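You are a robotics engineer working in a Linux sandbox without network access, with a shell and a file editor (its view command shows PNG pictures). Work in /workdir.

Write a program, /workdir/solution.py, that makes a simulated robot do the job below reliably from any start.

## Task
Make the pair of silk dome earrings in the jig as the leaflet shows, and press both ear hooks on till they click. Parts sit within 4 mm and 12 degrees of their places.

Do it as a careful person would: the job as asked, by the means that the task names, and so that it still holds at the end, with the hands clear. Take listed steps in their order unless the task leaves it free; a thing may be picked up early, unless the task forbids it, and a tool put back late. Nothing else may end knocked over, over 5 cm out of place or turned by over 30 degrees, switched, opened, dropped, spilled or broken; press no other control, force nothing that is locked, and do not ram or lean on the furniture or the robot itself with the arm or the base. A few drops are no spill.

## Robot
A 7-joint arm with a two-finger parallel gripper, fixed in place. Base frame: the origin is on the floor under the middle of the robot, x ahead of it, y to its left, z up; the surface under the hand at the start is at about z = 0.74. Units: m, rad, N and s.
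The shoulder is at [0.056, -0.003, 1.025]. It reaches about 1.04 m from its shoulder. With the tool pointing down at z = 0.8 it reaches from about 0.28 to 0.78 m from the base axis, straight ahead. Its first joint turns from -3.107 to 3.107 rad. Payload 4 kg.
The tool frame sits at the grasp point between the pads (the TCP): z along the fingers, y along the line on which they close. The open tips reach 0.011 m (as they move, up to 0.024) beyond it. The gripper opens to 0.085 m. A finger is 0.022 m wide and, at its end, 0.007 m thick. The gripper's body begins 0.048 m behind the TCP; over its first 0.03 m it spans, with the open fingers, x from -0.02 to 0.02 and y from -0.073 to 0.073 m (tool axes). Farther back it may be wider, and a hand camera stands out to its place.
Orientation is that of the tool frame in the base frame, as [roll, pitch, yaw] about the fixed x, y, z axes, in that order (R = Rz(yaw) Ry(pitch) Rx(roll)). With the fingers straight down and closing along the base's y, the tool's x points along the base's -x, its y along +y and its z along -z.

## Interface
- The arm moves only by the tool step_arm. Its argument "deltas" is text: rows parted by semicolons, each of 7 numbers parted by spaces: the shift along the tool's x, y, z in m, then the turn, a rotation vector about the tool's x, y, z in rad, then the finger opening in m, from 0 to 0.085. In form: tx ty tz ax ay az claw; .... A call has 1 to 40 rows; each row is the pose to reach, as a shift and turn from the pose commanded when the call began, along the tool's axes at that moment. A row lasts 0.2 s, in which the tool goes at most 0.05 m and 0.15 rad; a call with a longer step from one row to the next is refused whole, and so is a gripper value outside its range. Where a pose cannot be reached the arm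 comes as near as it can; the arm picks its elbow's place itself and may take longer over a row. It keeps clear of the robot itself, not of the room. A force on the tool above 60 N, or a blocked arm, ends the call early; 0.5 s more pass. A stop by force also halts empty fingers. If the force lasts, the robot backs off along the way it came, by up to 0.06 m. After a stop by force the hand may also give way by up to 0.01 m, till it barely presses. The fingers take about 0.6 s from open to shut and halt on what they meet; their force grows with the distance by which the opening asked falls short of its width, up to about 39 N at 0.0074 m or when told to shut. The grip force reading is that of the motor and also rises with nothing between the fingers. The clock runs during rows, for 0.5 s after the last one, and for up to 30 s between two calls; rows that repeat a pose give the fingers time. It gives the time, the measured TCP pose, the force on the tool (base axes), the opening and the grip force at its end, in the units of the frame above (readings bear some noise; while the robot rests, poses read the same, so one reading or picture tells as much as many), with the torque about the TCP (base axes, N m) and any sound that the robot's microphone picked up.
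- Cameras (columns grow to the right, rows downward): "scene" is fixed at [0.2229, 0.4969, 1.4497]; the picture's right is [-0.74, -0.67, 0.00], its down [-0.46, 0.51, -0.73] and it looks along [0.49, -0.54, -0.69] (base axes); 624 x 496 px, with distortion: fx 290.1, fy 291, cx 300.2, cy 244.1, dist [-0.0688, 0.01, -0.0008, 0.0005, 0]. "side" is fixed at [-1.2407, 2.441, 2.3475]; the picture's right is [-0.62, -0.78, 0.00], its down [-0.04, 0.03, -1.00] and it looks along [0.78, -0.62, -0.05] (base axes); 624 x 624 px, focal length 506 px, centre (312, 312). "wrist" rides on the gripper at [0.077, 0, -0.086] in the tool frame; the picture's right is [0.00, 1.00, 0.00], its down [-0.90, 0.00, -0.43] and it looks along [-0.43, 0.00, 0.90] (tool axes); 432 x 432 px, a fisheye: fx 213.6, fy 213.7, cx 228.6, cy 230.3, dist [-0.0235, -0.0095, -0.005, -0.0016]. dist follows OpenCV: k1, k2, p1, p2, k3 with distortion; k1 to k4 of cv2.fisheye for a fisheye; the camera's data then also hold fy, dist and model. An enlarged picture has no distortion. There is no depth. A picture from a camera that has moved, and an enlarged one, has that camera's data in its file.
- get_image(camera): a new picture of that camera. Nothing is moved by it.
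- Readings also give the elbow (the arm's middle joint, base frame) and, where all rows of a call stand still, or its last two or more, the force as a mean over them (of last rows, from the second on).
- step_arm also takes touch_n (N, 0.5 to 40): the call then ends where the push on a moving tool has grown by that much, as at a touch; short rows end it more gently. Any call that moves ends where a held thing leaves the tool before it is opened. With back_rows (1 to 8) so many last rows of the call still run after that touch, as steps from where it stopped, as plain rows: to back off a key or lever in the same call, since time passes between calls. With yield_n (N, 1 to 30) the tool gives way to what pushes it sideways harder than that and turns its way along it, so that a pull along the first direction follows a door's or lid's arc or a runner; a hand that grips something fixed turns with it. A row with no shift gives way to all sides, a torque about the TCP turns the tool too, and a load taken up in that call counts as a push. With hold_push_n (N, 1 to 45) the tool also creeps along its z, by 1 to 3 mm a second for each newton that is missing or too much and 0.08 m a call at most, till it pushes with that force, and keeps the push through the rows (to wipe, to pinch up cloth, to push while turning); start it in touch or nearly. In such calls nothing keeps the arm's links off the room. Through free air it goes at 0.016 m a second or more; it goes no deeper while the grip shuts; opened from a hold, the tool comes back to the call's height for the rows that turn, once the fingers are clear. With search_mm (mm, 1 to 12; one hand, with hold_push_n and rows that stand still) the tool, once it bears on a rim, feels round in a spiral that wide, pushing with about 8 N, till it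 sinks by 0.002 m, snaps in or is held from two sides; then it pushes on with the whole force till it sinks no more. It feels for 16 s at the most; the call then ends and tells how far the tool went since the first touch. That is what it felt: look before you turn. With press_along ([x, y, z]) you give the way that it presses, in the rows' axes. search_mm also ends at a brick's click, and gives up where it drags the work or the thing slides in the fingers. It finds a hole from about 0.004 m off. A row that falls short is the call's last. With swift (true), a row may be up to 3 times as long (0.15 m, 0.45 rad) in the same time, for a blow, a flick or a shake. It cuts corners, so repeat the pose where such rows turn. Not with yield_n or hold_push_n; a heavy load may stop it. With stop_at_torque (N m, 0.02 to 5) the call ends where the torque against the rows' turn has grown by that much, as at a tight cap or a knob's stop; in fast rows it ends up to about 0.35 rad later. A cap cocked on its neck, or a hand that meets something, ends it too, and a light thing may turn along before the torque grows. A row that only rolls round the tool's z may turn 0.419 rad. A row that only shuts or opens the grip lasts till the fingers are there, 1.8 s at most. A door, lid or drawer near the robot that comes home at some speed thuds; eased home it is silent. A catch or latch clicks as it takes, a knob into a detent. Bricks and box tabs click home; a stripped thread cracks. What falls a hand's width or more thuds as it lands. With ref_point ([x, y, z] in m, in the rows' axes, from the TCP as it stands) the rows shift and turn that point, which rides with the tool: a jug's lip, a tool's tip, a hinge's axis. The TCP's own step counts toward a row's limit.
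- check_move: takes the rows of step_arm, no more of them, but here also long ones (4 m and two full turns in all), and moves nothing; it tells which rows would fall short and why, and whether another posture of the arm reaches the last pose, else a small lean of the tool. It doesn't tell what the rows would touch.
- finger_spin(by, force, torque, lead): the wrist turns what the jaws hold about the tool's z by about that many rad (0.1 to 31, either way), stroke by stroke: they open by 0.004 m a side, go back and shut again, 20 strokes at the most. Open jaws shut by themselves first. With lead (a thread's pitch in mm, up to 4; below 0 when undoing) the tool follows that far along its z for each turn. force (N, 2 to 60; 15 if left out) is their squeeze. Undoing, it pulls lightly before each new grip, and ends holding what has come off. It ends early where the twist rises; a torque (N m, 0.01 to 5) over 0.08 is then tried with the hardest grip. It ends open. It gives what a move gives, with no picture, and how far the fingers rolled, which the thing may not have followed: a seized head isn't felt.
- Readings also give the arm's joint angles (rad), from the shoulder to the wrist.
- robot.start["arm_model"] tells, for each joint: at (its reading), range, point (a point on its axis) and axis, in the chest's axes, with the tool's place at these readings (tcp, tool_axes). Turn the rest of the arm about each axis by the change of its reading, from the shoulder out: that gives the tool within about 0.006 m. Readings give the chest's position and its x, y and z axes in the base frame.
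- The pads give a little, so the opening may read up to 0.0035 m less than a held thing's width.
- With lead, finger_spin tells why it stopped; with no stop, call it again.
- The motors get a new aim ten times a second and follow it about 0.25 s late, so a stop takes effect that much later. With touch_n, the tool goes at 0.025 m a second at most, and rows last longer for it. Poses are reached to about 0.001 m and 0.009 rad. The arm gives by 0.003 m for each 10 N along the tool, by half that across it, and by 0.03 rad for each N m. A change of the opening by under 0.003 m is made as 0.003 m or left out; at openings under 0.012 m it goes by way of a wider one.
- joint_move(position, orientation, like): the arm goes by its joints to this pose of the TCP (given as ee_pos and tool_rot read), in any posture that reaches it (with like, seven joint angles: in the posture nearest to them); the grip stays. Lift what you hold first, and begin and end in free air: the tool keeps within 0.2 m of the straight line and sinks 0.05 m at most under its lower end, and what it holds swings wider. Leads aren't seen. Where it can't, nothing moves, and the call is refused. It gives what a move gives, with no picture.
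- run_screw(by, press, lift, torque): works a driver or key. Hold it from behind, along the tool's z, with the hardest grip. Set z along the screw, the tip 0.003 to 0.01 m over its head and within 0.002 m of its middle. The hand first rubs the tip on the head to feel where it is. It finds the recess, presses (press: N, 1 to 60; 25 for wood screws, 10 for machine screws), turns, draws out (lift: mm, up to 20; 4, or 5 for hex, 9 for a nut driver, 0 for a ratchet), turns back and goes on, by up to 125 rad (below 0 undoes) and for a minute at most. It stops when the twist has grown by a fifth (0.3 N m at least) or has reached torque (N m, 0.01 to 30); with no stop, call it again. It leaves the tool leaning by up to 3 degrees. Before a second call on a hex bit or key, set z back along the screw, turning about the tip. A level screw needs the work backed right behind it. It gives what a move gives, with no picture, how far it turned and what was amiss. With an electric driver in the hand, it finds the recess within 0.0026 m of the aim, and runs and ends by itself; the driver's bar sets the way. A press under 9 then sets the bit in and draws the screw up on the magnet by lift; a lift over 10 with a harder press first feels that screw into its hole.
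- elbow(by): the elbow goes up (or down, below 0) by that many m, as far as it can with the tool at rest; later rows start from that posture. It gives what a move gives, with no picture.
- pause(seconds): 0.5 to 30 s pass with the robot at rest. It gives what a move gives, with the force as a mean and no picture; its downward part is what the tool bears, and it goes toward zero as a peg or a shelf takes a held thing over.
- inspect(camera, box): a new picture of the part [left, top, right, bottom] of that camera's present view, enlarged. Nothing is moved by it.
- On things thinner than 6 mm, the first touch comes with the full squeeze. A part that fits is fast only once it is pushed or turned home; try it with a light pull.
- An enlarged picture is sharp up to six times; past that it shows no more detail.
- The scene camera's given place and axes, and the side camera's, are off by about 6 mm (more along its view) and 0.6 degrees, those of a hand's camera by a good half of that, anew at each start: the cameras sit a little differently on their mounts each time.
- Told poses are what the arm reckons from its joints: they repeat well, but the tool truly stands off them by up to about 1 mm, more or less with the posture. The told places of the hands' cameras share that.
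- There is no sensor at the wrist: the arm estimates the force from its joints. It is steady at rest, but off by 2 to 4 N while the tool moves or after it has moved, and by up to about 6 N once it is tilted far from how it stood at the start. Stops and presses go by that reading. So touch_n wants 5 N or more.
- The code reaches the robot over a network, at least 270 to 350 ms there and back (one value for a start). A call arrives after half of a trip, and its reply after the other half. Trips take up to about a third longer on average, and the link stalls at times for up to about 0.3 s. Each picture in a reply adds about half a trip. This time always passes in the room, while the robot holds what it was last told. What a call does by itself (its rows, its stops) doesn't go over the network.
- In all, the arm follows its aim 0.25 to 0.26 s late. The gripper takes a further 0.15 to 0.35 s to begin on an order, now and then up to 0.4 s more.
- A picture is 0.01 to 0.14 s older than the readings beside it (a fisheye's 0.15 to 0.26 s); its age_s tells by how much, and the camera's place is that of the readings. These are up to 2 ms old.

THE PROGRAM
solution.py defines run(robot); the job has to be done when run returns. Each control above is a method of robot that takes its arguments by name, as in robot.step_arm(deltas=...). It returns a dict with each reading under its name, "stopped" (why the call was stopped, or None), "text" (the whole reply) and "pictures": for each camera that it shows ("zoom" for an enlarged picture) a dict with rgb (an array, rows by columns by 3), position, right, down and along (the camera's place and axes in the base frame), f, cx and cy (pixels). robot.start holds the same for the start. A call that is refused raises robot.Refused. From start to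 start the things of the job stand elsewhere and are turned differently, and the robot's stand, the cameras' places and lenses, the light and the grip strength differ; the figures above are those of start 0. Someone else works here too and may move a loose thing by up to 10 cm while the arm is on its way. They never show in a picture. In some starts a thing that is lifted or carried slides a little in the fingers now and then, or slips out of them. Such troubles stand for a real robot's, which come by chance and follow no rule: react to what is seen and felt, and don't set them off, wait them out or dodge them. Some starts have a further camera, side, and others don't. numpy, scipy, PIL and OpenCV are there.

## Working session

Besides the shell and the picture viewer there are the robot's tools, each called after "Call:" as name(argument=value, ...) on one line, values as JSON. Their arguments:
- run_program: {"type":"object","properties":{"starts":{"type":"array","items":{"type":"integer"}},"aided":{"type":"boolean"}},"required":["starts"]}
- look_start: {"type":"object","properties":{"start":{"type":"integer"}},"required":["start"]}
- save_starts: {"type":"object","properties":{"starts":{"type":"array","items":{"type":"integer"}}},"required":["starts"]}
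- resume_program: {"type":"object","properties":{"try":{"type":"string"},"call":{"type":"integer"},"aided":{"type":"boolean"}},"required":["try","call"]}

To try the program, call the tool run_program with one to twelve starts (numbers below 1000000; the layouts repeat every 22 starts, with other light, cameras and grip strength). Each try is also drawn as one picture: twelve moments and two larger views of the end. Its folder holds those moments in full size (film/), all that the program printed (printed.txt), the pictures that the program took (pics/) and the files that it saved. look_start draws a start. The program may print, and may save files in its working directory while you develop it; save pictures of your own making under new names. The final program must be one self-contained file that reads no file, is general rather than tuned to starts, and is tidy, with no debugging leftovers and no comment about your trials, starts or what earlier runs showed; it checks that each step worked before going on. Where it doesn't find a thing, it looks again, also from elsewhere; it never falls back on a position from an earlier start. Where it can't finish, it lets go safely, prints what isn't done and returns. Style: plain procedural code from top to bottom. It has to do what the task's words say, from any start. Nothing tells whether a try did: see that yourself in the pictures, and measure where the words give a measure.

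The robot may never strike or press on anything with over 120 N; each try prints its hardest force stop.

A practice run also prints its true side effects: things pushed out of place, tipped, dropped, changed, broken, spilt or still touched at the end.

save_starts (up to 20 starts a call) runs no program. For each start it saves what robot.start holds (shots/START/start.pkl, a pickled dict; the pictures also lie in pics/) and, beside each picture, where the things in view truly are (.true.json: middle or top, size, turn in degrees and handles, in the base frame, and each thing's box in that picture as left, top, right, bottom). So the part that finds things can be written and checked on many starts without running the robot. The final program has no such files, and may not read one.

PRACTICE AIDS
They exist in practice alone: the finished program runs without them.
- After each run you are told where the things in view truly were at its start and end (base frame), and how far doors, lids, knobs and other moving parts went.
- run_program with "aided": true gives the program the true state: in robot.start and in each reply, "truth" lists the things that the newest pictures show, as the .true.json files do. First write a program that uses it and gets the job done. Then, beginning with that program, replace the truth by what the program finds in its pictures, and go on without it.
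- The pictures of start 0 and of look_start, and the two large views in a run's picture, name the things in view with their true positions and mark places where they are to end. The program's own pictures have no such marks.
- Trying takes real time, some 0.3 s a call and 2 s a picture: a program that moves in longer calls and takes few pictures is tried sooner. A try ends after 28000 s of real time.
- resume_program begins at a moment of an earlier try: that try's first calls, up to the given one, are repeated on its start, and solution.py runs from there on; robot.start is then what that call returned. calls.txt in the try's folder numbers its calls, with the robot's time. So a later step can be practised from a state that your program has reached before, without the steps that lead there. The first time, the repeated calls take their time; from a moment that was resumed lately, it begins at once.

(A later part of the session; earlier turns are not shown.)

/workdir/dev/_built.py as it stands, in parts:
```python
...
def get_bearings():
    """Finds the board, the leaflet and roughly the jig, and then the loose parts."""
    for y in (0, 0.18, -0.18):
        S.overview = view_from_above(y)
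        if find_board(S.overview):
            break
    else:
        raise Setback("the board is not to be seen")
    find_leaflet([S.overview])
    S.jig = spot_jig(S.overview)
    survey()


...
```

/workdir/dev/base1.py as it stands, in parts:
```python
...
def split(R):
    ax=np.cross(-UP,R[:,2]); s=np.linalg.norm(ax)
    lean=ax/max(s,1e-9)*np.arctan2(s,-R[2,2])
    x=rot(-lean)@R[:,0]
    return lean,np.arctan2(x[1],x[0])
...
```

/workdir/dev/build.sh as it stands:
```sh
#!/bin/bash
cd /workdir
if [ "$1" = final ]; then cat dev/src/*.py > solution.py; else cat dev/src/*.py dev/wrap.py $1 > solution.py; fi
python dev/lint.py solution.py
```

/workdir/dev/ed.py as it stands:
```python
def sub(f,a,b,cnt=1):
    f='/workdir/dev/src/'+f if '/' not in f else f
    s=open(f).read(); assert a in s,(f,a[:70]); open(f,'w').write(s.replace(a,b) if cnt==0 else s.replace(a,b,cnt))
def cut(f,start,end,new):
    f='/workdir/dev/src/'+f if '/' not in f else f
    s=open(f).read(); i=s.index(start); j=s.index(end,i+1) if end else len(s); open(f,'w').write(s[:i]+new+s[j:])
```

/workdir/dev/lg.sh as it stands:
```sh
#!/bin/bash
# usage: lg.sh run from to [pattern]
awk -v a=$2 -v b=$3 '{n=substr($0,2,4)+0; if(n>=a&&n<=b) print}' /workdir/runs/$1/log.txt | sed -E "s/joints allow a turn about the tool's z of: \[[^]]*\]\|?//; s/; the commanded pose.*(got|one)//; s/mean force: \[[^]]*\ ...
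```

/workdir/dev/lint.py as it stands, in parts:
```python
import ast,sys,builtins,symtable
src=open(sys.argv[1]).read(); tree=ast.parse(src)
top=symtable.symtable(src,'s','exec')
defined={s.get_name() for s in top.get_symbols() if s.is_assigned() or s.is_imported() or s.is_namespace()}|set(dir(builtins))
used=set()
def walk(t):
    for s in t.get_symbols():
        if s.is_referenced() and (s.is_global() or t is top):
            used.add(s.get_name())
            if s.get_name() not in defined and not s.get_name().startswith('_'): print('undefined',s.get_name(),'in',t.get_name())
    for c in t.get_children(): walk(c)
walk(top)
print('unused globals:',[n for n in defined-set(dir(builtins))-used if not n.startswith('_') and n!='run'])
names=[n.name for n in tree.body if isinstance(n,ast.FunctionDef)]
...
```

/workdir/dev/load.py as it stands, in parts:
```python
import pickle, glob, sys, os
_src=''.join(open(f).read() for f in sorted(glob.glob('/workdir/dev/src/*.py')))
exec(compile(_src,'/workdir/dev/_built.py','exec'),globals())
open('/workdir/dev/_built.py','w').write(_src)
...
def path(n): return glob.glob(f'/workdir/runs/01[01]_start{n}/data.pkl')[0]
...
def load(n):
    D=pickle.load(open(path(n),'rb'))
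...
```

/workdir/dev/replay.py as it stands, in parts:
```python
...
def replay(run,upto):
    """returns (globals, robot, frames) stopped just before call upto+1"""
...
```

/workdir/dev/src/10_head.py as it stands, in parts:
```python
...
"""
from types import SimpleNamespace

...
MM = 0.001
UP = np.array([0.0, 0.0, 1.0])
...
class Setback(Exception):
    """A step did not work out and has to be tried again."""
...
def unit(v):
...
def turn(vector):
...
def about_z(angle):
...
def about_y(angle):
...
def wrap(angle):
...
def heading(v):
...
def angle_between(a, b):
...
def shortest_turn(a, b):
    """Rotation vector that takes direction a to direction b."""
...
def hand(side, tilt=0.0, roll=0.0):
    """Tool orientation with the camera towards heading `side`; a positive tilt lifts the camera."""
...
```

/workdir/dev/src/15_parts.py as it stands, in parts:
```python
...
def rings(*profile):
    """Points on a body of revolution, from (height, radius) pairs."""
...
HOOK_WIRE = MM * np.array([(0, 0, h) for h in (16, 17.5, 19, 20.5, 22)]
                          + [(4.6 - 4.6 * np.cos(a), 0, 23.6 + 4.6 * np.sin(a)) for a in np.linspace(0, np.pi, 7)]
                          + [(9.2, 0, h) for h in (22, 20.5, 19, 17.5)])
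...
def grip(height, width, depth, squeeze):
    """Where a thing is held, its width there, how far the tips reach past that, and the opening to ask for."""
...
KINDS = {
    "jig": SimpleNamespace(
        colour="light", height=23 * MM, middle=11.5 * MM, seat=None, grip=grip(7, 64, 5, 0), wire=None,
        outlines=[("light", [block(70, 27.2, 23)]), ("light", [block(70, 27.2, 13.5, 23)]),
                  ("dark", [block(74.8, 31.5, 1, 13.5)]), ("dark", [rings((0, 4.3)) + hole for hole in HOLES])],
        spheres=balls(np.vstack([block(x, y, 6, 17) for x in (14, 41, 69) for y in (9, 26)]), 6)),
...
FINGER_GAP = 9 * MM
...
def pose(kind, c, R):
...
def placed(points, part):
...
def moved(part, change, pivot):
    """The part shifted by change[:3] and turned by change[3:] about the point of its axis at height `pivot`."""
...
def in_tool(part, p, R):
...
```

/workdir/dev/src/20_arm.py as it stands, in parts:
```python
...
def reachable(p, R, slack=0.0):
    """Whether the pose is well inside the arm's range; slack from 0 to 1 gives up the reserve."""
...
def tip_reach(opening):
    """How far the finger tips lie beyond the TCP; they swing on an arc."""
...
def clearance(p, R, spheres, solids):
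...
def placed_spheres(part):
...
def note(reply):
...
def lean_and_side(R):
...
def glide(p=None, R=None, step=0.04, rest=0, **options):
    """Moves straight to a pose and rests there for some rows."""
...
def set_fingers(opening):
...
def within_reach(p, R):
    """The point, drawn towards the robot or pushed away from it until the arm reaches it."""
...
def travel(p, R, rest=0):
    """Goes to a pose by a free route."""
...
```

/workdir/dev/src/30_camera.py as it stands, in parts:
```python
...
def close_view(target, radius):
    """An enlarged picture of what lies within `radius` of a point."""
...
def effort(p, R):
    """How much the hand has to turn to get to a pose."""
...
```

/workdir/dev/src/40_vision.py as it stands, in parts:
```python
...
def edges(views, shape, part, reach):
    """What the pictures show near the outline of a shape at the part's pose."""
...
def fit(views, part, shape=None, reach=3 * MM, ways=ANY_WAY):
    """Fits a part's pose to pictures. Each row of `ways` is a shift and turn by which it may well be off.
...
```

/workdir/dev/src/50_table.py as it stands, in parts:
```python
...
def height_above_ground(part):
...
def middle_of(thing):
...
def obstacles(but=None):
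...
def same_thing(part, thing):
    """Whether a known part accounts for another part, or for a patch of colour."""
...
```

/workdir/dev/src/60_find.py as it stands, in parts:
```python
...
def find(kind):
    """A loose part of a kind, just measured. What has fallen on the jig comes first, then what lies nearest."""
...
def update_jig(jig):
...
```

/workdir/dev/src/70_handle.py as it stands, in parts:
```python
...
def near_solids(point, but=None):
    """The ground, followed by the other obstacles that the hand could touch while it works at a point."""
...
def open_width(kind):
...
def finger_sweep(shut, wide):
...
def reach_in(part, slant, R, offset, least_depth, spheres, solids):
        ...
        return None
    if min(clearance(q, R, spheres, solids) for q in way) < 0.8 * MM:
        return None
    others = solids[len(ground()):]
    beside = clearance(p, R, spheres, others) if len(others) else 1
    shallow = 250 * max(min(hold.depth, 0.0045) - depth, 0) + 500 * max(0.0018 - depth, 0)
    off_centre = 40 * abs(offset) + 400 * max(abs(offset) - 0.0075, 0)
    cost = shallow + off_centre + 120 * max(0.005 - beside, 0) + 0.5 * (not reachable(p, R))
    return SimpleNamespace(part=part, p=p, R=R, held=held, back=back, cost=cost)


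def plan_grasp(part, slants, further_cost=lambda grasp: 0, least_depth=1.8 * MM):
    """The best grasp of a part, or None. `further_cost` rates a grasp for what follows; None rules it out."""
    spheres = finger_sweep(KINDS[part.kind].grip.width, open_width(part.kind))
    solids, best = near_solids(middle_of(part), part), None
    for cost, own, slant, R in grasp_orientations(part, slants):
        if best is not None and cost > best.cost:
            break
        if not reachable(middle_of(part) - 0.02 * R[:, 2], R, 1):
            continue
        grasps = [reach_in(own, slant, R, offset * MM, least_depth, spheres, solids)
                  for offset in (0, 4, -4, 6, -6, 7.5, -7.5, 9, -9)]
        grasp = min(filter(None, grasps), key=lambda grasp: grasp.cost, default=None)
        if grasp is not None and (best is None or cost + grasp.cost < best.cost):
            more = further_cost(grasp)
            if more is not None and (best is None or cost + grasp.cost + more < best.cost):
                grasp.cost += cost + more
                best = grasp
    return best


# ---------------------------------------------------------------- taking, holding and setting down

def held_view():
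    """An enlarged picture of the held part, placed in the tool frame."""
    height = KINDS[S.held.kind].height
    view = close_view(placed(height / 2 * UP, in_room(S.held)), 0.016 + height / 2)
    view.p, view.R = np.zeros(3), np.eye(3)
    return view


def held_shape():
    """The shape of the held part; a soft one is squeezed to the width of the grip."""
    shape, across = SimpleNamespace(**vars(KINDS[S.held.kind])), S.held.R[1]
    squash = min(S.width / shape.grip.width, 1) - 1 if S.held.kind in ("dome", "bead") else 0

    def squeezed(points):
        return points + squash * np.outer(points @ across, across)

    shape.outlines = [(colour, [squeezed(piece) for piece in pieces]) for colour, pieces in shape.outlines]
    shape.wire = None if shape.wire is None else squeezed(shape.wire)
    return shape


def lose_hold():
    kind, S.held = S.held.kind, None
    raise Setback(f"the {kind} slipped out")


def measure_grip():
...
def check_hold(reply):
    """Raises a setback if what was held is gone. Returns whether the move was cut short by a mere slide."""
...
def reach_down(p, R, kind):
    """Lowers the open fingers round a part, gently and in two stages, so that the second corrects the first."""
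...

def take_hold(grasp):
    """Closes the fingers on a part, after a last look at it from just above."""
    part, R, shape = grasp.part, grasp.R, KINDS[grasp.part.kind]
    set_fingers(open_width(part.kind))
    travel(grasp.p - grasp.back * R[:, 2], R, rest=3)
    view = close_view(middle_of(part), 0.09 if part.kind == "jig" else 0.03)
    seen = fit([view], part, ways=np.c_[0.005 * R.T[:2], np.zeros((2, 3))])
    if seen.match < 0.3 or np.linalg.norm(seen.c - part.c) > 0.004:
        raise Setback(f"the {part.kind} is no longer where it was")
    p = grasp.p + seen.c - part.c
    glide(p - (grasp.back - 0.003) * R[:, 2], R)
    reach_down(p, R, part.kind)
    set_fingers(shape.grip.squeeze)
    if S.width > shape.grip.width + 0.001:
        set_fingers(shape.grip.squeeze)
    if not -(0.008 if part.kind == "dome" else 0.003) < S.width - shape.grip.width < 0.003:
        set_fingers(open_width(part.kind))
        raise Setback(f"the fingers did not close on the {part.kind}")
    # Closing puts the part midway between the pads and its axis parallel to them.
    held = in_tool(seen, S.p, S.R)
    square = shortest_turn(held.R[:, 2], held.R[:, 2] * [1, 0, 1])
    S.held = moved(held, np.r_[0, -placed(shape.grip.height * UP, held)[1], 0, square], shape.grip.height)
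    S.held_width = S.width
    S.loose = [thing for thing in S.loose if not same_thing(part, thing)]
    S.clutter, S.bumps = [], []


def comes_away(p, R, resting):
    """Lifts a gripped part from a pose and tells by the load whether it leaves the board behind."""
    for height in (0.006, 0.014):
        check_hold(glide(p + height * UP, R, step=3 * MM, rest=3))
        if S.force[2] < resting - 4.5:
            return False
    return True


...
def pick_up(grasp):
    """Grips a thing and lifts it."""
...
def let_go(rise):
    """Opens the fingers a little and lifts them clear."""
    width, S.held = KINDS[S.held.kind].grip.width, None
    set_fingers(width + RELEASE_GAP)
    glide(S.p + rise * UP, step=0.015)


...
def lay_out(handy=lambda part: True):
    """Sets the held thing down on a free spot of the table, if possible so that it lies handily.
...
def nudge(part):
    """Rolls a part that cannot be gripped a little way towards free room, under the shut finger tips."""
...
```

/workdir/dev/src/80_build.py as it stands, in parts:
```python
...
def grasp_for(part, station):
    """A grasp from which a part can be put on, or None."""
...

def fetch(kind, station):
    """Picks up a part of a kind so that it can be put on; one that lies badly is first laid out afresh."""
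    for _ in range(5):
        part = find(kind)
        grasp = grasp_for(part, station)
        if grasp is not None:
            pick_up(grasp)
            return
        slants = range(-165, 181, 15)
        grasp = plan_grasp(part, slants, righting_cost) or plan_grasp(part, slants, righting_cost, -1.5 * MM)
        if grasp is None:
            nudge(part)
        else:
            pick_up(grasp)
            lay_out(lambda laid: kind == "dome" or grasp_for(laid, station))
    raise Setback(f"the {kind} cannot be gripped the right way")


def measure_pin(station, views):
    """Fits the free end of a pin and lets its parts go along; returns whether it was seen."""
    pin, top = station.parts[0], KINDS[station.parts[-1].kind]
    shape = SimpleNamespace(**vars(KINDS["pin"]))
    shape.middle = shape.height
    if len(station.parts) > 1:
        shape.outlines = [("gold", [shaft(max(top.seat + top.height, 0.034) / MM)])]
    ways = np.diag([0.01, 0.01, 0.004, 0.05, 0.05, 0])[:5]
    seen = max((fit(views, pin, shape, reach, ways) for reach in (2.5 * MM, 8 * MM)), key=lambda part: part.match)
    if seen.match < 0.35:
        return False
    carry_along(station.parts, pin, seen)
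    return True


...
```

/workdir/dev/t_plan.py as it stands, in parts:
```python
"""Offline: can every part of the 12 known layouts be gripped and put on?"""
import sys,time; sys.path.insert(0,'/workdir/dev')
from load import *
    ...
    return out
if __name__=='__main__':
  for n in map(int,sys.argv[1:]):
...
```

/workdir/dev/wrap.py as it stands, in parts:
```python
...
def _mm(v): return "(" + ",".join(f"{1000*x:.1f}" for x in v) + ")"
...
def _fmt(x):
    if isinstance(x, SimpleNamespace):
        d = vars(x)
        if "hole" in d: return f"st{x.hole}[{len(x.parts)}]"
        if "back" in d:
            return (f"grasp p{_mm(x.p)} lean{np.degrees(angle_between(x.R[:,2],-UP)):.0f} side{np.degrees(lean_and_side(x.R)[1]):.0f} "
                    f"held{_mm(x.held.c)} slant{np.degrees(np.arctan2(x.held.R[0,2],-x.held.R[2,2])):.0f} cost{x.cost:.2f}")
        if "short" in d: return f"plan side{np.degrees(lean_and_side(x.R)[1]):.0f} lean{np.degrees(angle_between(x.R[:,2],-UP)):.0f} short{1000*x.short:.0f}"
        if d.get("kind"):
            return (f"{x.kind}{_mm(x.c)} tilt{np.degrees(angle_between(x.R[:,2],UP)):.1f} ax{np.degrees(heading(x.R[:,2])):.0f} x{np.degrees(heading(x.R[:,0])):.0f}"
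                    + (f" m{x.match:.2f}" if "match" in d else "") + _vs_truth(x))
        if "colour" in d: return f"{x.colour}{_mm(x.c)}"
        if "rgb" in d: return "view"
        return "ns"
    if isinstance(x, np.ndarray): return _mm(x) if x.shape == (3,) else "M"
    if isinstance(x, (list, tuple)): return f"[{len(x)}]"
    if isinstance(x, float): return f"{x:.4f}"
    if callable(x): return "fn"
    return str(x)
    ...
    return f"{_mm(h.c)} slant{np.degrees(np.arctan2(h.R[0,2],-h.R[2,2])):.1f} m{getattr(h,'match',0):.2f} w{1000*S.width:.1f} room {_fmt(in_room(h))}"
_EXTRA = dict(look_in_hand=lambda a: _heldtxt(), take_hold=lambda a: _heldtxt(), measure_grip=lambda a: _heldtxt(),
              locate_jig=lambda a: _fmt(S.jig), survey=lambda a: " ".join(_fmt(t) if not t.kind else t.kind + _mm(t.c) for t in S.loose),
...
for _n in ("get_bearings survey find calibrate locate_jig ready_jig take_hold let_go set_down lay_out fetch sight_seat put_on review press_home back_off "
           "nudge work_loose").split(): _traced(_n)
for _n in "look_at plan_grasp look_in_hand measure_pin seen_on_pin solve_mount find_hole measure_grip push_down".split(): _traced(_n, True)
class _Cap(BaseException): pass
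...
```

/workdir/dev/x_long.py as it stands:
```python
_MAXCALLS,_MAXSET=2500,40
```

View /tmp/a.png

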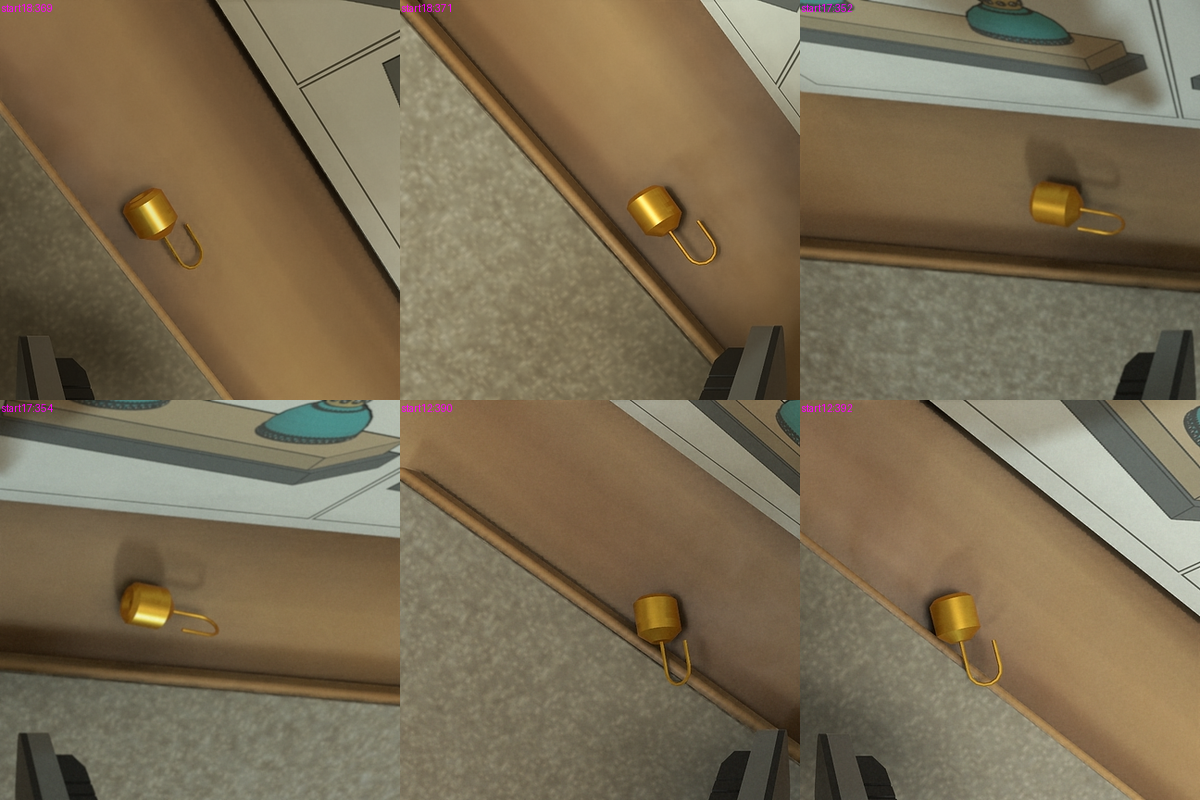

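```bash
cd /workdir; cat > dev/state.py <<'EOF'
"""state.py RUN CALL -> dev/states/RUN_CALL.pkl : the program's state S after that call (by replay)"""
import sys,os,pickle; sys.path.insert(0,'/workdir/dev')
from replay import *
def dump(run,call):
    G,rb,fr=replay(run,call); S=G['S']; d=dict(vars(S))
    for k in ('robot','overview','survey'): d.pop(k,None)
    d['lens']=dict(d['lens'],rgb=np.zeros((432,432,0),np.uint8))
    os.makedirs('/workdir/dev/states',exist_ok=True)
    pickle.dump(d,open(f'/workdir/dev/states/{run}_{call}.pkl','wb'))
def current():
    import glob
    G={}; exec(compile(''.join(open(f).read() for f in sorted(glob.glob('/workdir/dev/src/*.py'))),'/workdir/dev/_built.py','exec'),G)
    open('/workdir/dev/_built.py','w').write(''.join(open(f).read() for f in sorted(glob.glob('/workdir/dev/src/*.py'))))
    return G
def restore(G,name):
    vars(G['S']).clear(); vars(G['S']).update(pickle.load(open(f'/workdir/dev/states/{name}.pkl','rb'))); return G['S']
if __name__=='__main__': dump(sys.argv[1],int(sys.argv[2]))
EOF
(python dev/state.py 021_start18 371 & python dev/state.py 021_start17 354; wait; python dev/state.py 021_start12 392); ls -la dev/states
cat > /tmp/t.py <<'EOF'
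import sys; sys.path.insert(0,'/workdir/dev')
from state import *
G=current()
for n in ('021_start18_371','021_start17_354','021_start12_392'):
    S=restore(G,n); h=[t for t in S.loose if t.kind=='hook'][0]
    print(n,'board',S.board.c,np.degrees(G['heading'](S.board.R[:,0])),'leaflet',S.leaflet.c,np.degrees(G['heading'](S.leaflet.R[:,0])),S.leaflet.half)
    print(' hook mid',G['middle_of'](h),'axis',h.R[:,2],'x',h.R[:,0], 'arm',S.shoulder,S.upper_arm,S.forearm,S.hand_length)
EOF
python /tmp/t.py; sed -n '369,373p' runs/021_start18/calls.txt
```

```text
total 32
drwxr-xr-x 2 agent agent 4096 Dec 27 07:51 .
drwxr-xr-x 4 agent agent 4096 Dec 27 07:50 ..
-rw-r--r-- 1 agent agent 4692 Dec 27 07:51 021_start12_392.pkl
-rw-r--r-- 1 agent agent 4692 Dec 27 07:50 021_start17_354.pkl
-rw-r--r-- 1 agent agent 4692 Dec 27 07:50 021_start18_371.pkl
021_start18_371 board [0.635 0.077 0.74 ] -0.25 leaflet [0.817 0.076 0.74 ] -3.0000000000000004 0.21166977625118483
 hook mid [0.769 0.17  0.746] axis [-0.086 -0.996  0.001] x [ 0.923 -0.08  -0.375] arm [0.06  0.    1.025] 0.42080510928457127 0.3144448759321735 0.30950008077543373
021_start17_354 board [ 0.635 -0.023  0.74 ] -0.25 leaflet [ 0.805 -0.102  0.74 ] 0.5 0.21001259846725234
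 hook mid [0.777 0.037 0.746] axis [-0.096 -0.995 -0.009] x [-0.323  0.022  0.946] arm [ 0.06  -0.     1.025] 0.42079879990323166 0.3144419501275235 0.30950016155084636
021_start12_392 board [ 0.685 -0.021  0.74 ] -0.25 leaflet [0.862 0.104 0.74 ] 1.0 0.20802949127709225
 hook mid [0.813 0.148 0.747] axis [-0.639 -0.724  0.259] x [ 0.754 -0.525  0.395] arm [ 0.06  -0.     1.025] 0.42074479200579534 0.31437590556529615 0.3095002584813137
369 683.8 s inspect
370 687.7 s step_arm
371 688.0 s inspect
372 690.7 s step_arm
373 693.0 s step_arm
```

```bash
cd /workdir; cat > dev/mkx.py <<'EOF'
"""mkx.py STATE BODYFILE -> dev/x_state.py : extra file that restores S and runs body(robot)"""
import sys,base64
d=base64.b64encode(open(f'/workdir/dev/states/{sys.argv[1]}.pkl','rb').read()).decode()
open('/workdir/dev/x_state.py','w').write(f'''
import base64 as _b64
_MAXCALLS,_MAXSET=300,4
{open(sys.argv[2]).read()}
def _run(robot):
    vars(S).update(_pk.loads(_b64.b64decode("{d}")), robot=robot)
    note(robot.start)
    body()
''')
EOF
cat > /tmp/body.py <<'EOF'
def surface_points(part):
    shape = KINDS[part.kind]
    return placed(np.vstack(shape.outlines[0][1] + [shape.wire] * (shape.wire is not None)), part)

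def plan_pinch(part):
    middle, points = middle_of(part), surface_points(part)
    solids, options = near_solids(middle, part), []
    for lean in np.arange(0, 0.65, 0.1):
        for side in np.radians(np.arange(0, 360, 10)):
            R = turn(lean * np.cross(unit(middle * [1, 1, 0]), UP)) @ hand(side)
            if not reachable(middle - 0.02 * R[:, 2], R, 1):
                continue
            local = (points - middle) @ R
            for offset in MM * np.array([0, 3, -3, 6, -6, 8, -8]):
                across = local[np.abs(local[:, 0] - offset) < 0.012, 1]
                width = np.ptp(across)
                spheres = finger_sweep(KINDS[part.kind].grip.width, width + FINGER_GAP)
                for depth in MM * np.array([5, 3.5, 2, 0.5]):
                    p = middle + R @ [offset, across.min() + width / 2, depth - tip_reach(width)]
                    way = [p - d * R[:, 2] for d in (0, 0.005, 0.012, 0.025)] + [p + 0.03 * UP]
                    if all(reachable(q, R, 0.5) and clearance(q, R, spheres, solids) > MM for q in way):
                        skew = np.sin(2 * angle_between(R[:, 1], part.R[:, 2])) ** 2
                        cost = skew + lean + 40 * abs(offset) - 150 * depth + 0.12 * effort(p, R)
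                        options.append(SimpleNamespace(p=p, R=R, width=width, cost=cost, depth=depth, offset=offset))
                        break
    return min(options, key=lambda o: o.cost, default=None)

def body():
    part = [t for t in S.loose if t.kind == "hook"][0]
    g = plan_pinch(part)
    print(_mm(g.p), np.degrees(lean_and_side(g.R)[1]), np.degrees(angle_between(g.R[:,2],-UP)), g.width, g.depth, g.offset, g.cost)
    set_fingers(g.width + FINGER_GAP)
    travel(g.p - 0.025 * g.R[:, 2], g.R, rest=3)
    close_view(middle_of(part), 0.03)
    reach_down(g.p, g.R, "hook")
    close_view(middle_of(part), 0.03)
    set_fingers(0)
    print("w", S.width, S.force)
    close_view(middle_of(part), 0.03)
    S.held = in_tool(part, S.p, S.R); S.held_width = S.width; S.loose = []
    print(glide(S.p + 0.03 * UP, step=0.01)["stopped"], S.width)
    held_view()
    lay_out(lambda laid: grasp_for(laid, S.stations[1]))
    find("hook")
EOF
cat > /tmp/t.py <<'EOF'
import sys,time; sys.path.insert(0,'/workdir/dev')
from state import *
G=current(); exec(open('/tmp/body.py').read(),G)
for n in ('021_start18_371','021_start17_354','021_start12_392'):
    S=restore(G,n); h=[t for t in S.loose if t.kind=='hook'][0]; t=time.time()
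    g=G['plan_pinch'](h)
    print(n,g.p, np.degrees(G['lean_and_side'](g.R)[1]), np.degrees(G['angle_between'](g.R[:,2],-G['UP'])), g.width, g.depth, g.offset, g.cost,time.time()-t)
EOF
python /tmp/t.py
python - <<'EOF'
import sys; sys.path.insert(0,'/workdir/dev')
from ed import *
sub('70_handle.py','''    width, S.held = KINDS[S.held.kind].grip.width, None
''','''    width, S.held = max(KINDS[S.held.kind].grip.width, S.width), None
''')
EOF
python dev/mkx.py 021_start18_371 /tmp/body.py; dev/build.sh dev/x_state.py
```

```text
021_start18_371 [0.77  0.162 0.766] 1.6702579902242244e-18 5.729577951308231 0.02893738501283357 0.0035 0.003 -0.13894382887194404 1.7127254009246826
021_start17_354 [0.772 0.029 0.767] -1.2043751286198659e-17 11.459155902616466 0.028396225645648098 0.002 0.0 -0.026434422056450156 2.2831568717956543
021_start12_392 [0.817 0.143 0.768] 1.6597516181273965e-17 11.459155902616464 0.024964213813106928 0.0035 0.008 1.0902795121276747 0.8786911964416504
unused globals: []
dups set() lines 1997
```

Call:
resume_program(try="021_start18", call=371)

```text
start 18: the program ran to its end; ended at 721 s after 18 calls; force stops 0; side effects: none; picture: runs/022_start18/film.png
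truly, at the start (base frame, m): earring jig middle [0.545, 0.067, 0.762], turned 10.0 degrees; pearl drop pin middle [0.55, 0.21, 0.783], turned -90.0 degrees; silk dome middle [0.713, 0.16, 0.761], turned 127.0 degrees; silk bead middle [0.749, 0.267, 0.758], turned 126.0 degrees; pearl drop pin middle [0.55, -0.06, 0.783], turned -90.0 degrees; silk dome middle [0.693, 0.065, 0.761], turned 96.0 degrees; silk bead middle [0.612, -0.076, 0.758], turned 106.0 degrees; ear hook middle [0.77, 0.162, 0.746], turned -5.0 degrees; ear hook middle [0.613, 0.194, 0.759], turned -78.0 degrees; earring board middle [0.635, 0.075, 0.749], turned -90.0 degrees
truly, at the end (base frame, m): earring jig middle [0.416, 0.058, 0.751], turned 90.0 degrees; silk dome middle [0.416, 0.098, 0.775], turned 131.0 degrees; silk bead middle [0.415, 0.098, 0.8], turned 83.0 degrees; silk dome middle [0.416, 0.018, 0.775], turned 87.0 degrees; stone spacer middle [0.416, 0.098, 0.789], turned -119.0 degrees; silk bead middle [0.416, 0.018, 0.8], turned 169.0 degrees; ear hook middle [0.431, -0.11, 0.746], turned 0.0 degrees; ear hook middle [0.417, 0.017, 0.824], turned -16.0 degrees; earring board middle [0.635, 0.075, 0.749], turned -90.0 degrees
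(770.1,161.6,766.1) 1.6702579902242244e-18 5.729577951308231 0.02893738501283357 0.0035 0.003 -0.13890656526324321
w 0.0291 [ 2.48  0.81 -0.2 ]
None 0.0291
t=720 calls=18 cpu=4 [5, 4]
```

```bash
cd /workdir; python dev/mkx.py 021_start12_392 /tmp/body.py; dev/build.sh dev/x_state.py
```

```text
unused globals: []
dups set() lines 1997
```

Call:
resume_program(try="021_start12", call=392)

```text
start 12: the program ran to its end; ended at 764 s after 18 calls; force stops 0; side effects: none; picture: runs/023_start12/film.png
truly, at the start (base frame, m): earring jig middle [0.617, -0.277, 0.762], turned 14.0 degrees; pearl drop pin middle [0.6, 0.11, 0.783], turned -90.0 degrees; silk dome middle [0.693, 0.066, 0.761], turned 99.0 degrees; silk bead middle [0.751, -0.106, 0.758], turned -156.0 degrees; pearl drop pin middle [0.6, -0.16, 0.783], turned -90.0 degrees; silk dome middle [0.767, -0.026, 0.761], turned -14.0 degrees; silk bead middle [0.703, -0.101, 0.758], turned 80.0 degrees; ear hook middle [0.667, -0.076, 0.757], turned -153.0 degrees
truly, at the end (base frame, m): earring jig middle [0.465, -0.102, 0.751], turned 89.0 degrees; silk dome middle [0.465, -0.142, 0.775], turned 98.0 degrees; silk bead middle [0.466, -0.061, 0.8], turned -177.0 degrees; silk dome middle [0.466, -0.061, 0.775], turned -21.0 degrees; silk bead middle [0.466, -0.142, 0.8], turned 66.0 degrees; ear hook middle [0.496, 0.067, 0.746], turned -29.0 degrees; ear hook middle [0.464, -0.143, 0.824], turned -163.0 degrees; earring board middle [0.685, -0.025, 0.749], turned -90.0 degrees
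(817.1,143.2,768.5) 1.6597516181273965e-17 11.459155902616464 0.024964213813106928 0.0035 0.008 1.0906643952157906
w 0.0128 [ 1.81  1.79 -0.1 ]
None 0.0128
t=763 calls=18 cpu=4 [5, 4]
```

```bash
cd /workdir; python dev/mkx.py 021_start17_354 /tmp/body.py; dev/build.sh dev/x_state.py
```

```text
unused globals: []
dups set() lines 1997
```

Call:
resume_program(try="021_start17", call=354)

```text
start 17: the program ran to its end; ended at 689 s after 18 calls; force stops 0; side effects: none; picture: runs/024_start17/film.png
truly, at the start (base frame, m): earring jig middle [0.514, 0.01, 0.762], turned 163.0 degrees; pearl drop pin middle [0.55, 0.11, 0.783], turned -90.0 degrees; silk dome middle [0.745, -0.032, 0.761], turned -47.0 degrees; stone spacer middle [0.65, 0.054, 0.755], turned 30.0 degrees; silk bead middle [0.71, 0.123, 0.758], turned -1.0 degrees; pearl drop pin middle [0.55, -0.16, 0.783], turned -90.0 degrees; silk dome middle [0.669, -0.189, 0.761], turned 56.0 degrees; stone spacer middle [0.668, -0.044, 0.755], turned -97.0 degrees; silk bead middle [0.743, -0.109, 0.758], turned -119.0 degrees; ear hook middle [0.728, 0.177, 0.757], turned -150.0 degrees; ear hook middle [0.775, 0.029, 0.748], turned 174.0 degrees; earring board middle [0.635, -0.025, 0.749], turned -90.0 degrees
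truly, at the end (base frame, m): earring jig middle [0.416, 0.018, 0.751], turned 90.0 degrees; silk dome middle [0.416, 0.058, 0.775], turned -39.0 degrees; silk bead middle [0.416, -0.022, 0.8], turned -29.0 degrees; silk dome middle [0.416, -0.022, 0.775], turned 62.0 degrees; silk bead middle [0.417, 0.058, 0.8], turned -115.0 degrees; ear hook middle [0.415, -0.023, 0.824], turned -169.0 degrees; ear hook middle [0.436, 0.193, 0.748], turned -125.0 degrees; earring board middle [0.635, -0.025, 0.749], turned -90.0 degrees
(772.3,29.4,766.7) -1.2043751286198659e-17 11.459155902616466 0.028396225645648098 0.002 0.0 -0.026928909468923727
w 0.0292 [ 0.05 -1.23 -0.44]
None 0.0292
t=688 calls=18 cpu=5 [5, 4]
```

```bash
cd /workdir; cat > dev/rpic.py <<'EOF'
"""rpic.py cols size run[:a-b]... -> /tmp/a.png ; all pictures the program took (for resumed runs); a-b = indices"""
import sys,glob,os
from PIL import Image, ImageDraw
cols,size=int(sys.argv[1]),int(sys.argv[2]); ims=[]
for a in sys.argv[3:]:
    run,_,rng=a.partition(':')
    fs=sorted((f for f in glob.glob(f'/workdir/runs/{run}/pics/*.png') if not os.path.basename(f).startswith('000')),key=lambda f:int(os.path.basename(f).split('_')[0]))
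    if rng: lo,hi=map(int,rng.split(',')); fs=fs[lo:hi or None]
    for f in fs:
        im=Image.open(f).convert('RGB').resize((size,size),Image.LANCZOS); ImageDraw.Draw(im).text((2,2),f'{run}:{os.path.basename(f)}',fill=(255,0,255)); ims.append(im)
W=Image.new('RGB',(cols*size,-(-len(ims)//cols)*size))
for i,im in enumerate(ims): W.paste(im,(i%cols*size,i//cols*size))
W.save('/tmp/a.png'); print(len(ims))
EOF
ls runs/023_start12/pics | grep png | tail -12; python dev/rpic.py 6 230 022_start18:-6,0 023_start12:-6,0 024_start17:-6,0; cat runs/023_start12/log.txt | cut -c1-200
```

```text
442_zoom.png
445_zoom.png
448_zoom.png
450_zoom.png
452_zoom.png
459_zoom.png
461_zoom.png
18
[   4  738.8] * step_arm {'touch_n': 7} (815.5,143.8,774.6) F [-0.3, 0.3, 1.0] w33.9 joints allow a turn about the tool's z of: [2.967, -3.316]
[   5  740.5] * step_arm {'touch_n': 7} (816.6,142.7,768.8) F [1.9, 1.7, 0.0] w33.9 joints allow a turn about the tool's z of: [2.967, -3.316]
[  10  745.4] lay_out(fn)
[  10  745.4]   plan_grasp(hook(493.8,85.4,744.5) tilt75.0 ax-71 x25, [10], fn, 0.0018) -> grasp p(496.6,76.9,768.5) lean25 side-71 held(2.0,0.0,25.5) slant50 cost2.20  
[  10  745.4]   set_down((495.8,79.4,739.9), M)
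[  12  754.6]     * step_arm {'touch_n': 6} (503.4,79.9,768.1) F [1.0, 0.8, 2.6] w12.8 joints allow a turn about the tool's z of: [5.061, -3.142]|stopped in row 10: the force on the tool changed by as
[  12  754.6]     let_go(0.0400)
[  14  758.0]   => set_down -> hook(494.1,85.1,745.0) tilt75.1 ax-72 x25  
[  14  758.0] find(hook)
[  18  762.6]   look_at(hook(494.1,85.1,745.0) tilt75.1 ax-72 x25) -> hook(502.1,80.6,746.0) tilt90.2 ax-119 x-29 m0.94 table 0.7397 clutter 0 
[  18  762.6] => find -> hook(502.1,80.6,746.0) tilt90.2 ax-119 x-29 m0.94  
```

View /tmp/a.png

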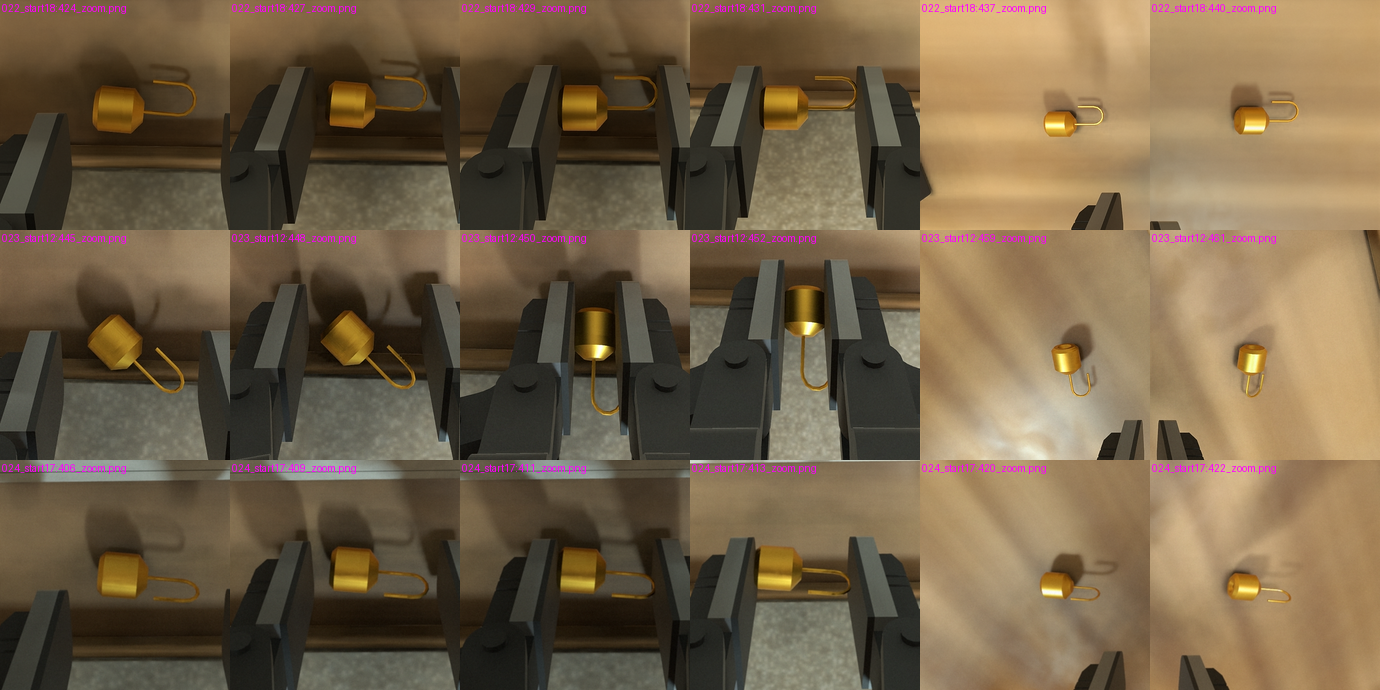

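```bash
cd /workdir; cat > /tmp/e.py <<'EOF'
import sys; sys.path.insert(0,'dev')
from ed import *
sub('70_handle.py','''    return SimpleNamespace(part=part, p=p, R=R, held=held, back=back, cost=cost)
''','''    return SimpleNamespace(part=part, p=p, R=R, held=held, back=back, cost=cost, opening=open_width(part.kind))
''')
sub('70_handle.py','''    return best


# ---------------------------------------------------------------- taking, holding and setting down
''','''    return best


def plan_pinch(part):
    """A rough hold, from any side, on a part that lies too close to something for a proper grasp; or None."""
    shape, middle = KINDS[part.kind], middle_of(part)
    surface = np.vstack(shape.outlines[0][1] + [HOOK_WIRE] * (part.kind == "hook") + [rings((0, 4.4))])
    points, solids, best = placed(surface, part) - middle, near_solids(middle, part), None
    outwards = np.cross(unit(middle * [1, 1, 0]), UP)
    for lean, side in product(np.arange(-0.2, 0.65, 0.1), np.radians(np.arange(0, 360, 10))):
        R = turn(lean * outwards) @ hand(side)
        skew = np.sin(2 * angle_between(R[:, 1], part.R[:, 2])) ** 2
        unease, local = skew + abs(lean) + 0.12 * effort(middle, R), points @ R
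        if not reachable(middle - 0.02 * R[:, 2], R, 1):
            continue
        for depth, offset in MM * np.array(list(product((5, 3.5, 2, 0.5), (0, 3, -3, 6, -6, 8, -8)))):
            between = local[np.abs(local[:, 0] - offset) < 0.012, 1]
            width = np.ptp(between)
            cost = unease + 40 * abs(offset) - 150 * depth + 8 * width
            if best is not None and cost >= best.cost:
                continue
            p = middle + R @ [offset, between.min() + width / 2, depth - tip_reach(width)]
            spheres = finger_sweep(min(width, shape.grip.width), width + FINGER_GAP)
            way = [p - d * R[:, 2] for d in (0, 0.005, 0.012, 0.025)] + [p + 0.03 * UP]
            if all(clearance(q, R, spheres, solids) > MM and reachable(q, R, 0.5) for q in way):
                best = SimpleNamespace(part=part, p=p, R=R, back=0.025, cost=cost, opening=width + FINGER_GAP)
    return best


# ---------------------------------------------------------------- taking, holding and setting down
''')
cut('70_handle.py','def take_hold(grasp):','def comes_away','''def surround(grasp):
    """Puts the open fingers round a part, after a last look at it from just above; returns the part as seen."""
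    part, R = grasp.part, grasp.R
    set_fingers(grasp.opening)
    travel(grasp.p - grasp.back * R[:, 2], R, rest=3)
    view = close_view(middle_of(part), 0.09 if part.kind == "jig" else 0.03)
    seen = fit([view], part, ways=np.c_[0.005 * R.T[:2], np.zeros((2, 3))])
    if seen.match < 0.3 or np.linalg.norm(seen.c - part.c) > 0.004:
        raise Setback(f"the {part.kind} is no longer where it was")
    p = grasp.p + seen.c - part.c
    glide(p - (grasp.back - 0.003) * R[:, 2], R)
    reach_down(p, R, part.kind)
    return seen


def note_hold(part, held):
    S.held, S.held_width = held, S.width
    S.loose = [thing for thing in S.loose if not same_thing(part, thing)]
    S.clutter, S.bumps = [], []


def take_hold(grasp):
    """Closes the fingers on a part, across its axis."""
    part = surround(grasp)
    hold = KINDS[part.kind].grip
    set_fingers(hold.squeeze)
    if S.width > hold.width + 0.001:
        set_fingers(hold.squeeze)
    if not -(0.008 if part.kind == "dome" else 0.003) < S.width - hold.width < 0.003:
        set_fingers(grasp.opening)
        raise Setback(f"the fingers did not close on the {part.kind}")
    # Closing puts the part midway between the pads and its axis parallel to them.
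    held = in_tool(part, S.p, S.R)
    square = shortest_turn(held.R[:, 2], held.R[:, 2] * [1, 0, 1])
    note_hold(part, moved(held, np.r_[0, -placed(hold.height * UP, held)[1], 0, square], hold.height))


def pinch_up(grasp):
    """Lifts a part in a rough hold, which serves only to set it down elsewhere."""
    part = surround(grasp)
    squeeze = min(KINDS[part.kind].grip.squeeze, max(grasp.opening - FINGER_GAP - 0.007, 0))
    for _ in range(2):
        set_fingers(squeeze)
    if S.width < squeeze + MM:
        set_fingers(grasp.opening)
        raise Setback(f"the fingers did not close on the {part.kind}")
    note_hold(part, in_tool(part, S.p, S.R))
    check_hold(glide(S.p + 0.03 * UP, step=0.01))


''')
sub('10_head.py','from types import SimpleNamespace','from itertools import product\nfrom types import SimpleNamespace')
cut('80_build.py','def fetch(kind, station):','def measure_pin','''def lift_somehow(part):
    """Lifts a part that lies badly, so that it can be laid out afresh; returns whether there was a way to."""
    slants = range(-165, 181, 15)
    grasp = plan_grasp(part, slants, righting_cost)
    pinch = plan_pinch(part) if grasp is None and part.kind != "dome" else None
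    if pinch is not None:
        pinch_up(pinch)
    elif grasp := grasp or plan_grasp(part, slants, righting_cost, -1.5 * MM):
        pick_up(grasp)
    return S.held is not None


def fetch(kind, station):
    """Picks up a part of a kind so that it can be put on; one that lies badly is first laid out afresh."""
    for _ in range(5):
        part = find(kind)
        grasp = grasp_for(part, station)
        if grasp is not None:
            pick_up(grasp)
            return
        if lift_somehow(part):
            lay_out(lambda laid: kind == "dome" or grasp_for(laid, station))
        else:
            nudge(part)
    raise Setback(f"the {kind} cannot be gripped the right way")


''')
sub('/workdir/dev/wrap.py','''        if "back" in d:
''','''        if "back" in d and "held" not in d:
            return f"pinch p{_mm(x.p)} lean{np.degrees(angle_between(x.R[:,2],-UP)):.0f} side{np.degrees(lean_and_side(x.R)[1]):.0f} open{1000*x.opening:.0f} cost{x.cost:.2f}"
        if "back" in d:
''')
sub('/workdir/dev/wrap.py','"nudge work_loose"','"nudge work_loose pinch_up"')
sub('/workdir/dev/wrap.py','"look_at plan_grasp','"look_at plan_pinch plan_grasp')
sub('/workdir/dev/wrap.py','_EXTRA = dict(','_EXTRA = dict(pinch_up=lambda a: f"w{1000*S.width:.1f}", ')
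EOF
python /tmp/e.py; dev/build.sh dev/x_long.py
cat > dev/t_cover.py <<'EOF'
"""coverage of grasp planners for parts lying near the board's edges. args: kind n seed zone"""
import sys,time; sys.path.insert(0,'/workdir/dev')
from state import *
G=current(); globals().update({k:v for k,v in G.items() if not k.startswith('__')})
kind,n,seed,zone=sys.argv[1],int(sys.argv[2]),int(sys.argv[3]),sys.argv[4]
rng=np.random.default_rng(seed); S=restore(G,'021_start18_371'); S.loose=[]; S.clutter=[]; S.stands=[]
from collections import Counter
cnt=Counter(); i=0
def settle(part):
    """lowest tilt at which the part, barrel on the ground, is free"""
    for tilt in np.radians(np.arange(90,40,-3)) if kind in('hook','pin') else [part.tilt]:
        R=about_z(part.h)@about_y(tilt)@about_z(part.roll)
        p=pose(kind,part.m-KINDS[kind].middle*R[:,2],R)
        sp=placed_spheres(p); low=(sp[:,2]-sp[:,3]).min(); p.c=p.c+(S.table_z-low)*UP
        if height_above_ground(p)>-0.0004 and clearance(p.c,p.R,KINDS[kind].spheres,obstacles())>-0.0004: return p
while i<n:
    S.board.c=np.array([rng.choice([.585,.635,.685]),rng.choice([-.075,-.025,.025,.075]),S.table_z]); S.board.R=np.eye(3)
    S.leaflet.c=S.board.c+[0.12+rng.uniform(.048,.075),rng.uniform(-.13,.13),0]; S.leaflet.R=about_z(rng.uniform(-.06,.06))
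    old=S.jig; update_jig(pose('jig',np.array([max(S.board.c[0]-.22,.40),0.0,S.table_z]),about_z(np.pi/2)))
    if zone=='far': m=S.board.c+[0.12+rng.uniform(0.005,0.03),rng.uniform(-.25,.25),0]
    elif zone=='deep': m=S.board.c+[0.12+rng.uniform(0.03,0.06),rng.uniform(-.25,.25),0]
    elif zone=='side': m=S.board.c+[rng.uniform(-.12,.12),rng.choice([-1,1])*(0.26+rng.uniform(0.005,0.02)),0]
    elif zone=='front': m=S.board.c+[-0.12-rng.uniform(0.005,0.03),rng.uniform(-.25,.25),0]
    elif zone=='jig': m=S.jig.c+[rng.choice([-1,1])*(0.032+rng.uniform(0.005,0.02)),rng.uniform(-.075,.075),0]
    part=settle(SimpleNamespace(m=m,h=rng.uniform(0,2*np.pi),roll=rng.choice([-1,1])*np.radians(rng.choice([67.5,112.5,157.5])),tilt=rng.choice([0,np.pi/2])*(kind!='dome')))
    if part is None: continue
    i+=1; S.loose=[part]; t=time.time(); S.p,S.R=within_reach(part.c+[-0.08,0,0.12],hand(0)),hand(0); S.width=0.085
    slants=range(-165,181,15)
    if plan_grasp(part,slants): r='across'
    elif plan_pinch(part): r='pinch'
    elif plan_grasp(part,slants,least_depth=-1.5*MM): r='shallow'
    else: r='NONE'
    cnt[r]+=1
    if r in('NONE','shallow'): print(r,'board',S.board.c[:2],'mid',middle_of(part),'off',middle_of(part)[:2]-S.board.c[:2],'ax',round(np.degrees(heading(part.R[:,2]))),'tilt',round(np.degrees(angle_between(part.R[:,2],UP))),'leaf',round(((middle_of(part)-S.leaflet.c)@S.leaflet.R)[0],3),f'{time.time()-t:.1f}s')
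print(kind,zone,dict(cnt))
EOF
(python dev/t_cover.py hook 80 1 far > /tmp/o1 & python dev/t_cover.py hook 40 2 deep > /tmp/o2; python dev/t_cover.py hook 30 2 side >> /tmp/o2; wait); cat /tmp/o1 /tmp/o2
```

```text
unused globals: []
dups set() lines 2007
hook far {'pinch': 46, 'across': 34}
NONE board [ 0.685 -0.025] mid [0.853 0.089 0.746] off [0.168 0.114] ax 68 tilt 90 leaf -0.01 1.4s
hook deep {'NONE': 1, 'pinch': 18, 'across': 21}
hook side {'pinch': 22, 'across': 8}
```

```bash
cd /workdir; ( (python dev/t_cover.py pin 30 1 far; python dev/t_cover.py pin 30 1 front; python dev/t_cover.py pin 30 1 jig; python dev/t_cover.py dome 20 1 far;  python dev/t_cover.py dome 20 1 deep) > /tmp/o1 & (python dev/t_cover.py hook 30 2 front;  python dev/t_cover.py hook 30 2 jig; python dev/t_cover.py spacer 30 2 far; python dev/t_cover.py bead 30 2 far; python dev/t_cover.py spacer 20 2 jig; python dev/t_cover.py bead 20 2 deep) > /tmp/o2; wait); cat /tmp/o1 /tmp/o2
```

```text
NONE board [ 0.685 -0.025] mid [0.816 0.109 0.744] off [0.131 0.134] ax 76 tilt 90 leaf -0.059 2.6s
NONE board [0.635 0.075] mid [0.762 0.125 0.744] off [0.127 0.05 ] ax 94 tilt 90 leaf -0.044 3.1s
pin far {'across': 20, 'pinch': 8, 'NONE': 2}
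NONE board [0.635 0.075] mid [0.508 0.125 0.744] off [-0.127  0.05 ] ax 94 tilt 90 leaf -0.298 14.2s
pin front {'pinch': 9, 'across': 20, 'NONE': 1}
NONE board [ 0.635 -0.075] mid [0.365 0.014 0.744] off [-0.27   0.089] ax 94 tilt 90 leaf -0.457 10.3s
NONE board [ 0.585 -0.075] mid [0.446 0.071 0.744] off [-0.139  0.146] ax -81 tilt 90 leaf -0.317 12.9s
pin jig {'across': 15, 'pinch': 13, 'NONE': 2}
dome far {'across': 20}
dome deep {'across': 20}
hook front {'across': 16, 'pinch': 14}
hook jig {'across': 6, 'pinch': 24}
spacer far {'pinch': 9, 'across': 21}
bead far {'pinch': 9, 'across': 21}
spacer jig {'across': 14, 'pinch': 6}
bead deep {'pinch': 6, 'across': 14}
```

```bash
cd /workdir; W=200 dev/lg.sh 021_start12 28 90 | head -60
```

```text
39 solve_mount([5], [5]) -> 0.0004  
39 => calibrate -> None [ 0.1  1.  -0.7  3.2 -0.7  0.3] table 0.7396 cpu6.6
39 ready_jig()
39 locate_jig()
43 find_hole([2], (579.5,-287.0,768.0)) -> (578.5,-286.5,773.3)  
43 find_hole([2], (656.5,-265.0,768.0)) -> (656.0,-266.6,772.7)  
43 => locate_jig -> None jig(617.1,-276.6,749.8) tilt0.3 ax-32 x14 m0.63 
43 plan_grasp -> grasp p(617.2,-276.7,769.0) lean0 side14 held(-0.0,0.0,19.3) slant0 cost0.21  
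48 * step_arm {'touch_n': 7} (617.7,-277.3,776.1) F [0.9, -1.0, 0.4] w81.9 
49 * step_arm {'touch_n': 7} (617.4,-276.0,769.5) F [0.9, -1.2, 0.1] w81.9 
50 => take_hold -> None (-0.1,0.0,19.9) slant0.1 m0.00 w64.0 room jig(617.6,-276.3,749.8) tilt0.4 ax-41 x14 
51 set_down((465.0,-100.4,739.6), M)
52 * step_arm {} (617.6,-276.5,869.3) F [1.1, -1.4, -0.1] w0.0 stopped in row 4: the held thing left the tool
53 !! set_down: Setback the jig slipped out
53 back_off()
55 survey()
67 => survey -> None pin(600.8,-159.5,750.1) teal(769.0,-25.5,758.6) gold(812.5,150.0,758.6) gold(599.5,103.5,758.6) gold(689.5,-43.5,758.6) gold(671.5,-81.0,758.6) blue(752.5,-105.0,758.6) blue(704.5
67 ready_jig()
67 locate_jig()
73 find_hole([2], (582.9,-282.3,767.6)) -> (580.7,-282.0,772.8)  
73 find_hole([2], (661.1,-265.7,767.6)) -> (658.3,-262.9,773.3)  
73 => locate_jig -> None jig(619.4,-272.4,749.4) tilt0.1 ax58 x14 m0.60 
73 plan_grasp -> grasp p(619.4,-272.3,769.0) lean0 side14 held(-0.0,0.0,19.6) slant0 cost0.04  
78 * step_arm {'touch_n': 7} (619.7,-272.3,775.6) F [-1.7, -1.6, 2.6] w82.6 
79 * step_arm {'touch_n': 7} (619.9,-272.1,769.9) F [0.9, 0.0, 1.0] w82.6 
80 => take_hold -> None (-0.5,0.0,20.7) slant-0.0 m0.00 w64.0 room jig(619.4,-272.3,749.4) tilt0.1 ax58 x14 
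81 set_down((465.0,-100.4,739.6), M)
83 * step_arm {'touch_n': 14} (465.4,-100.5,759.2) F [0.1, -0.9, -3.0] w64.0 
85 => set_down -> jig(465.4,-101.1,738.5) tilt0.2 ax120 x90  
85 locate_jig()
89 find_hole([2], (465.1,-141.0,761.6)) -> (465.0,-141.8,761.4)  
89 find_hole([2], (465.7,-61.0,761.4)) -> (465.8,-61.6,762.2)  
89 => locate_jig -> None jig(465.0,-101.6,738.7) tilt0.7 ax13 x89 m0.62 
89 locate_jig()
```

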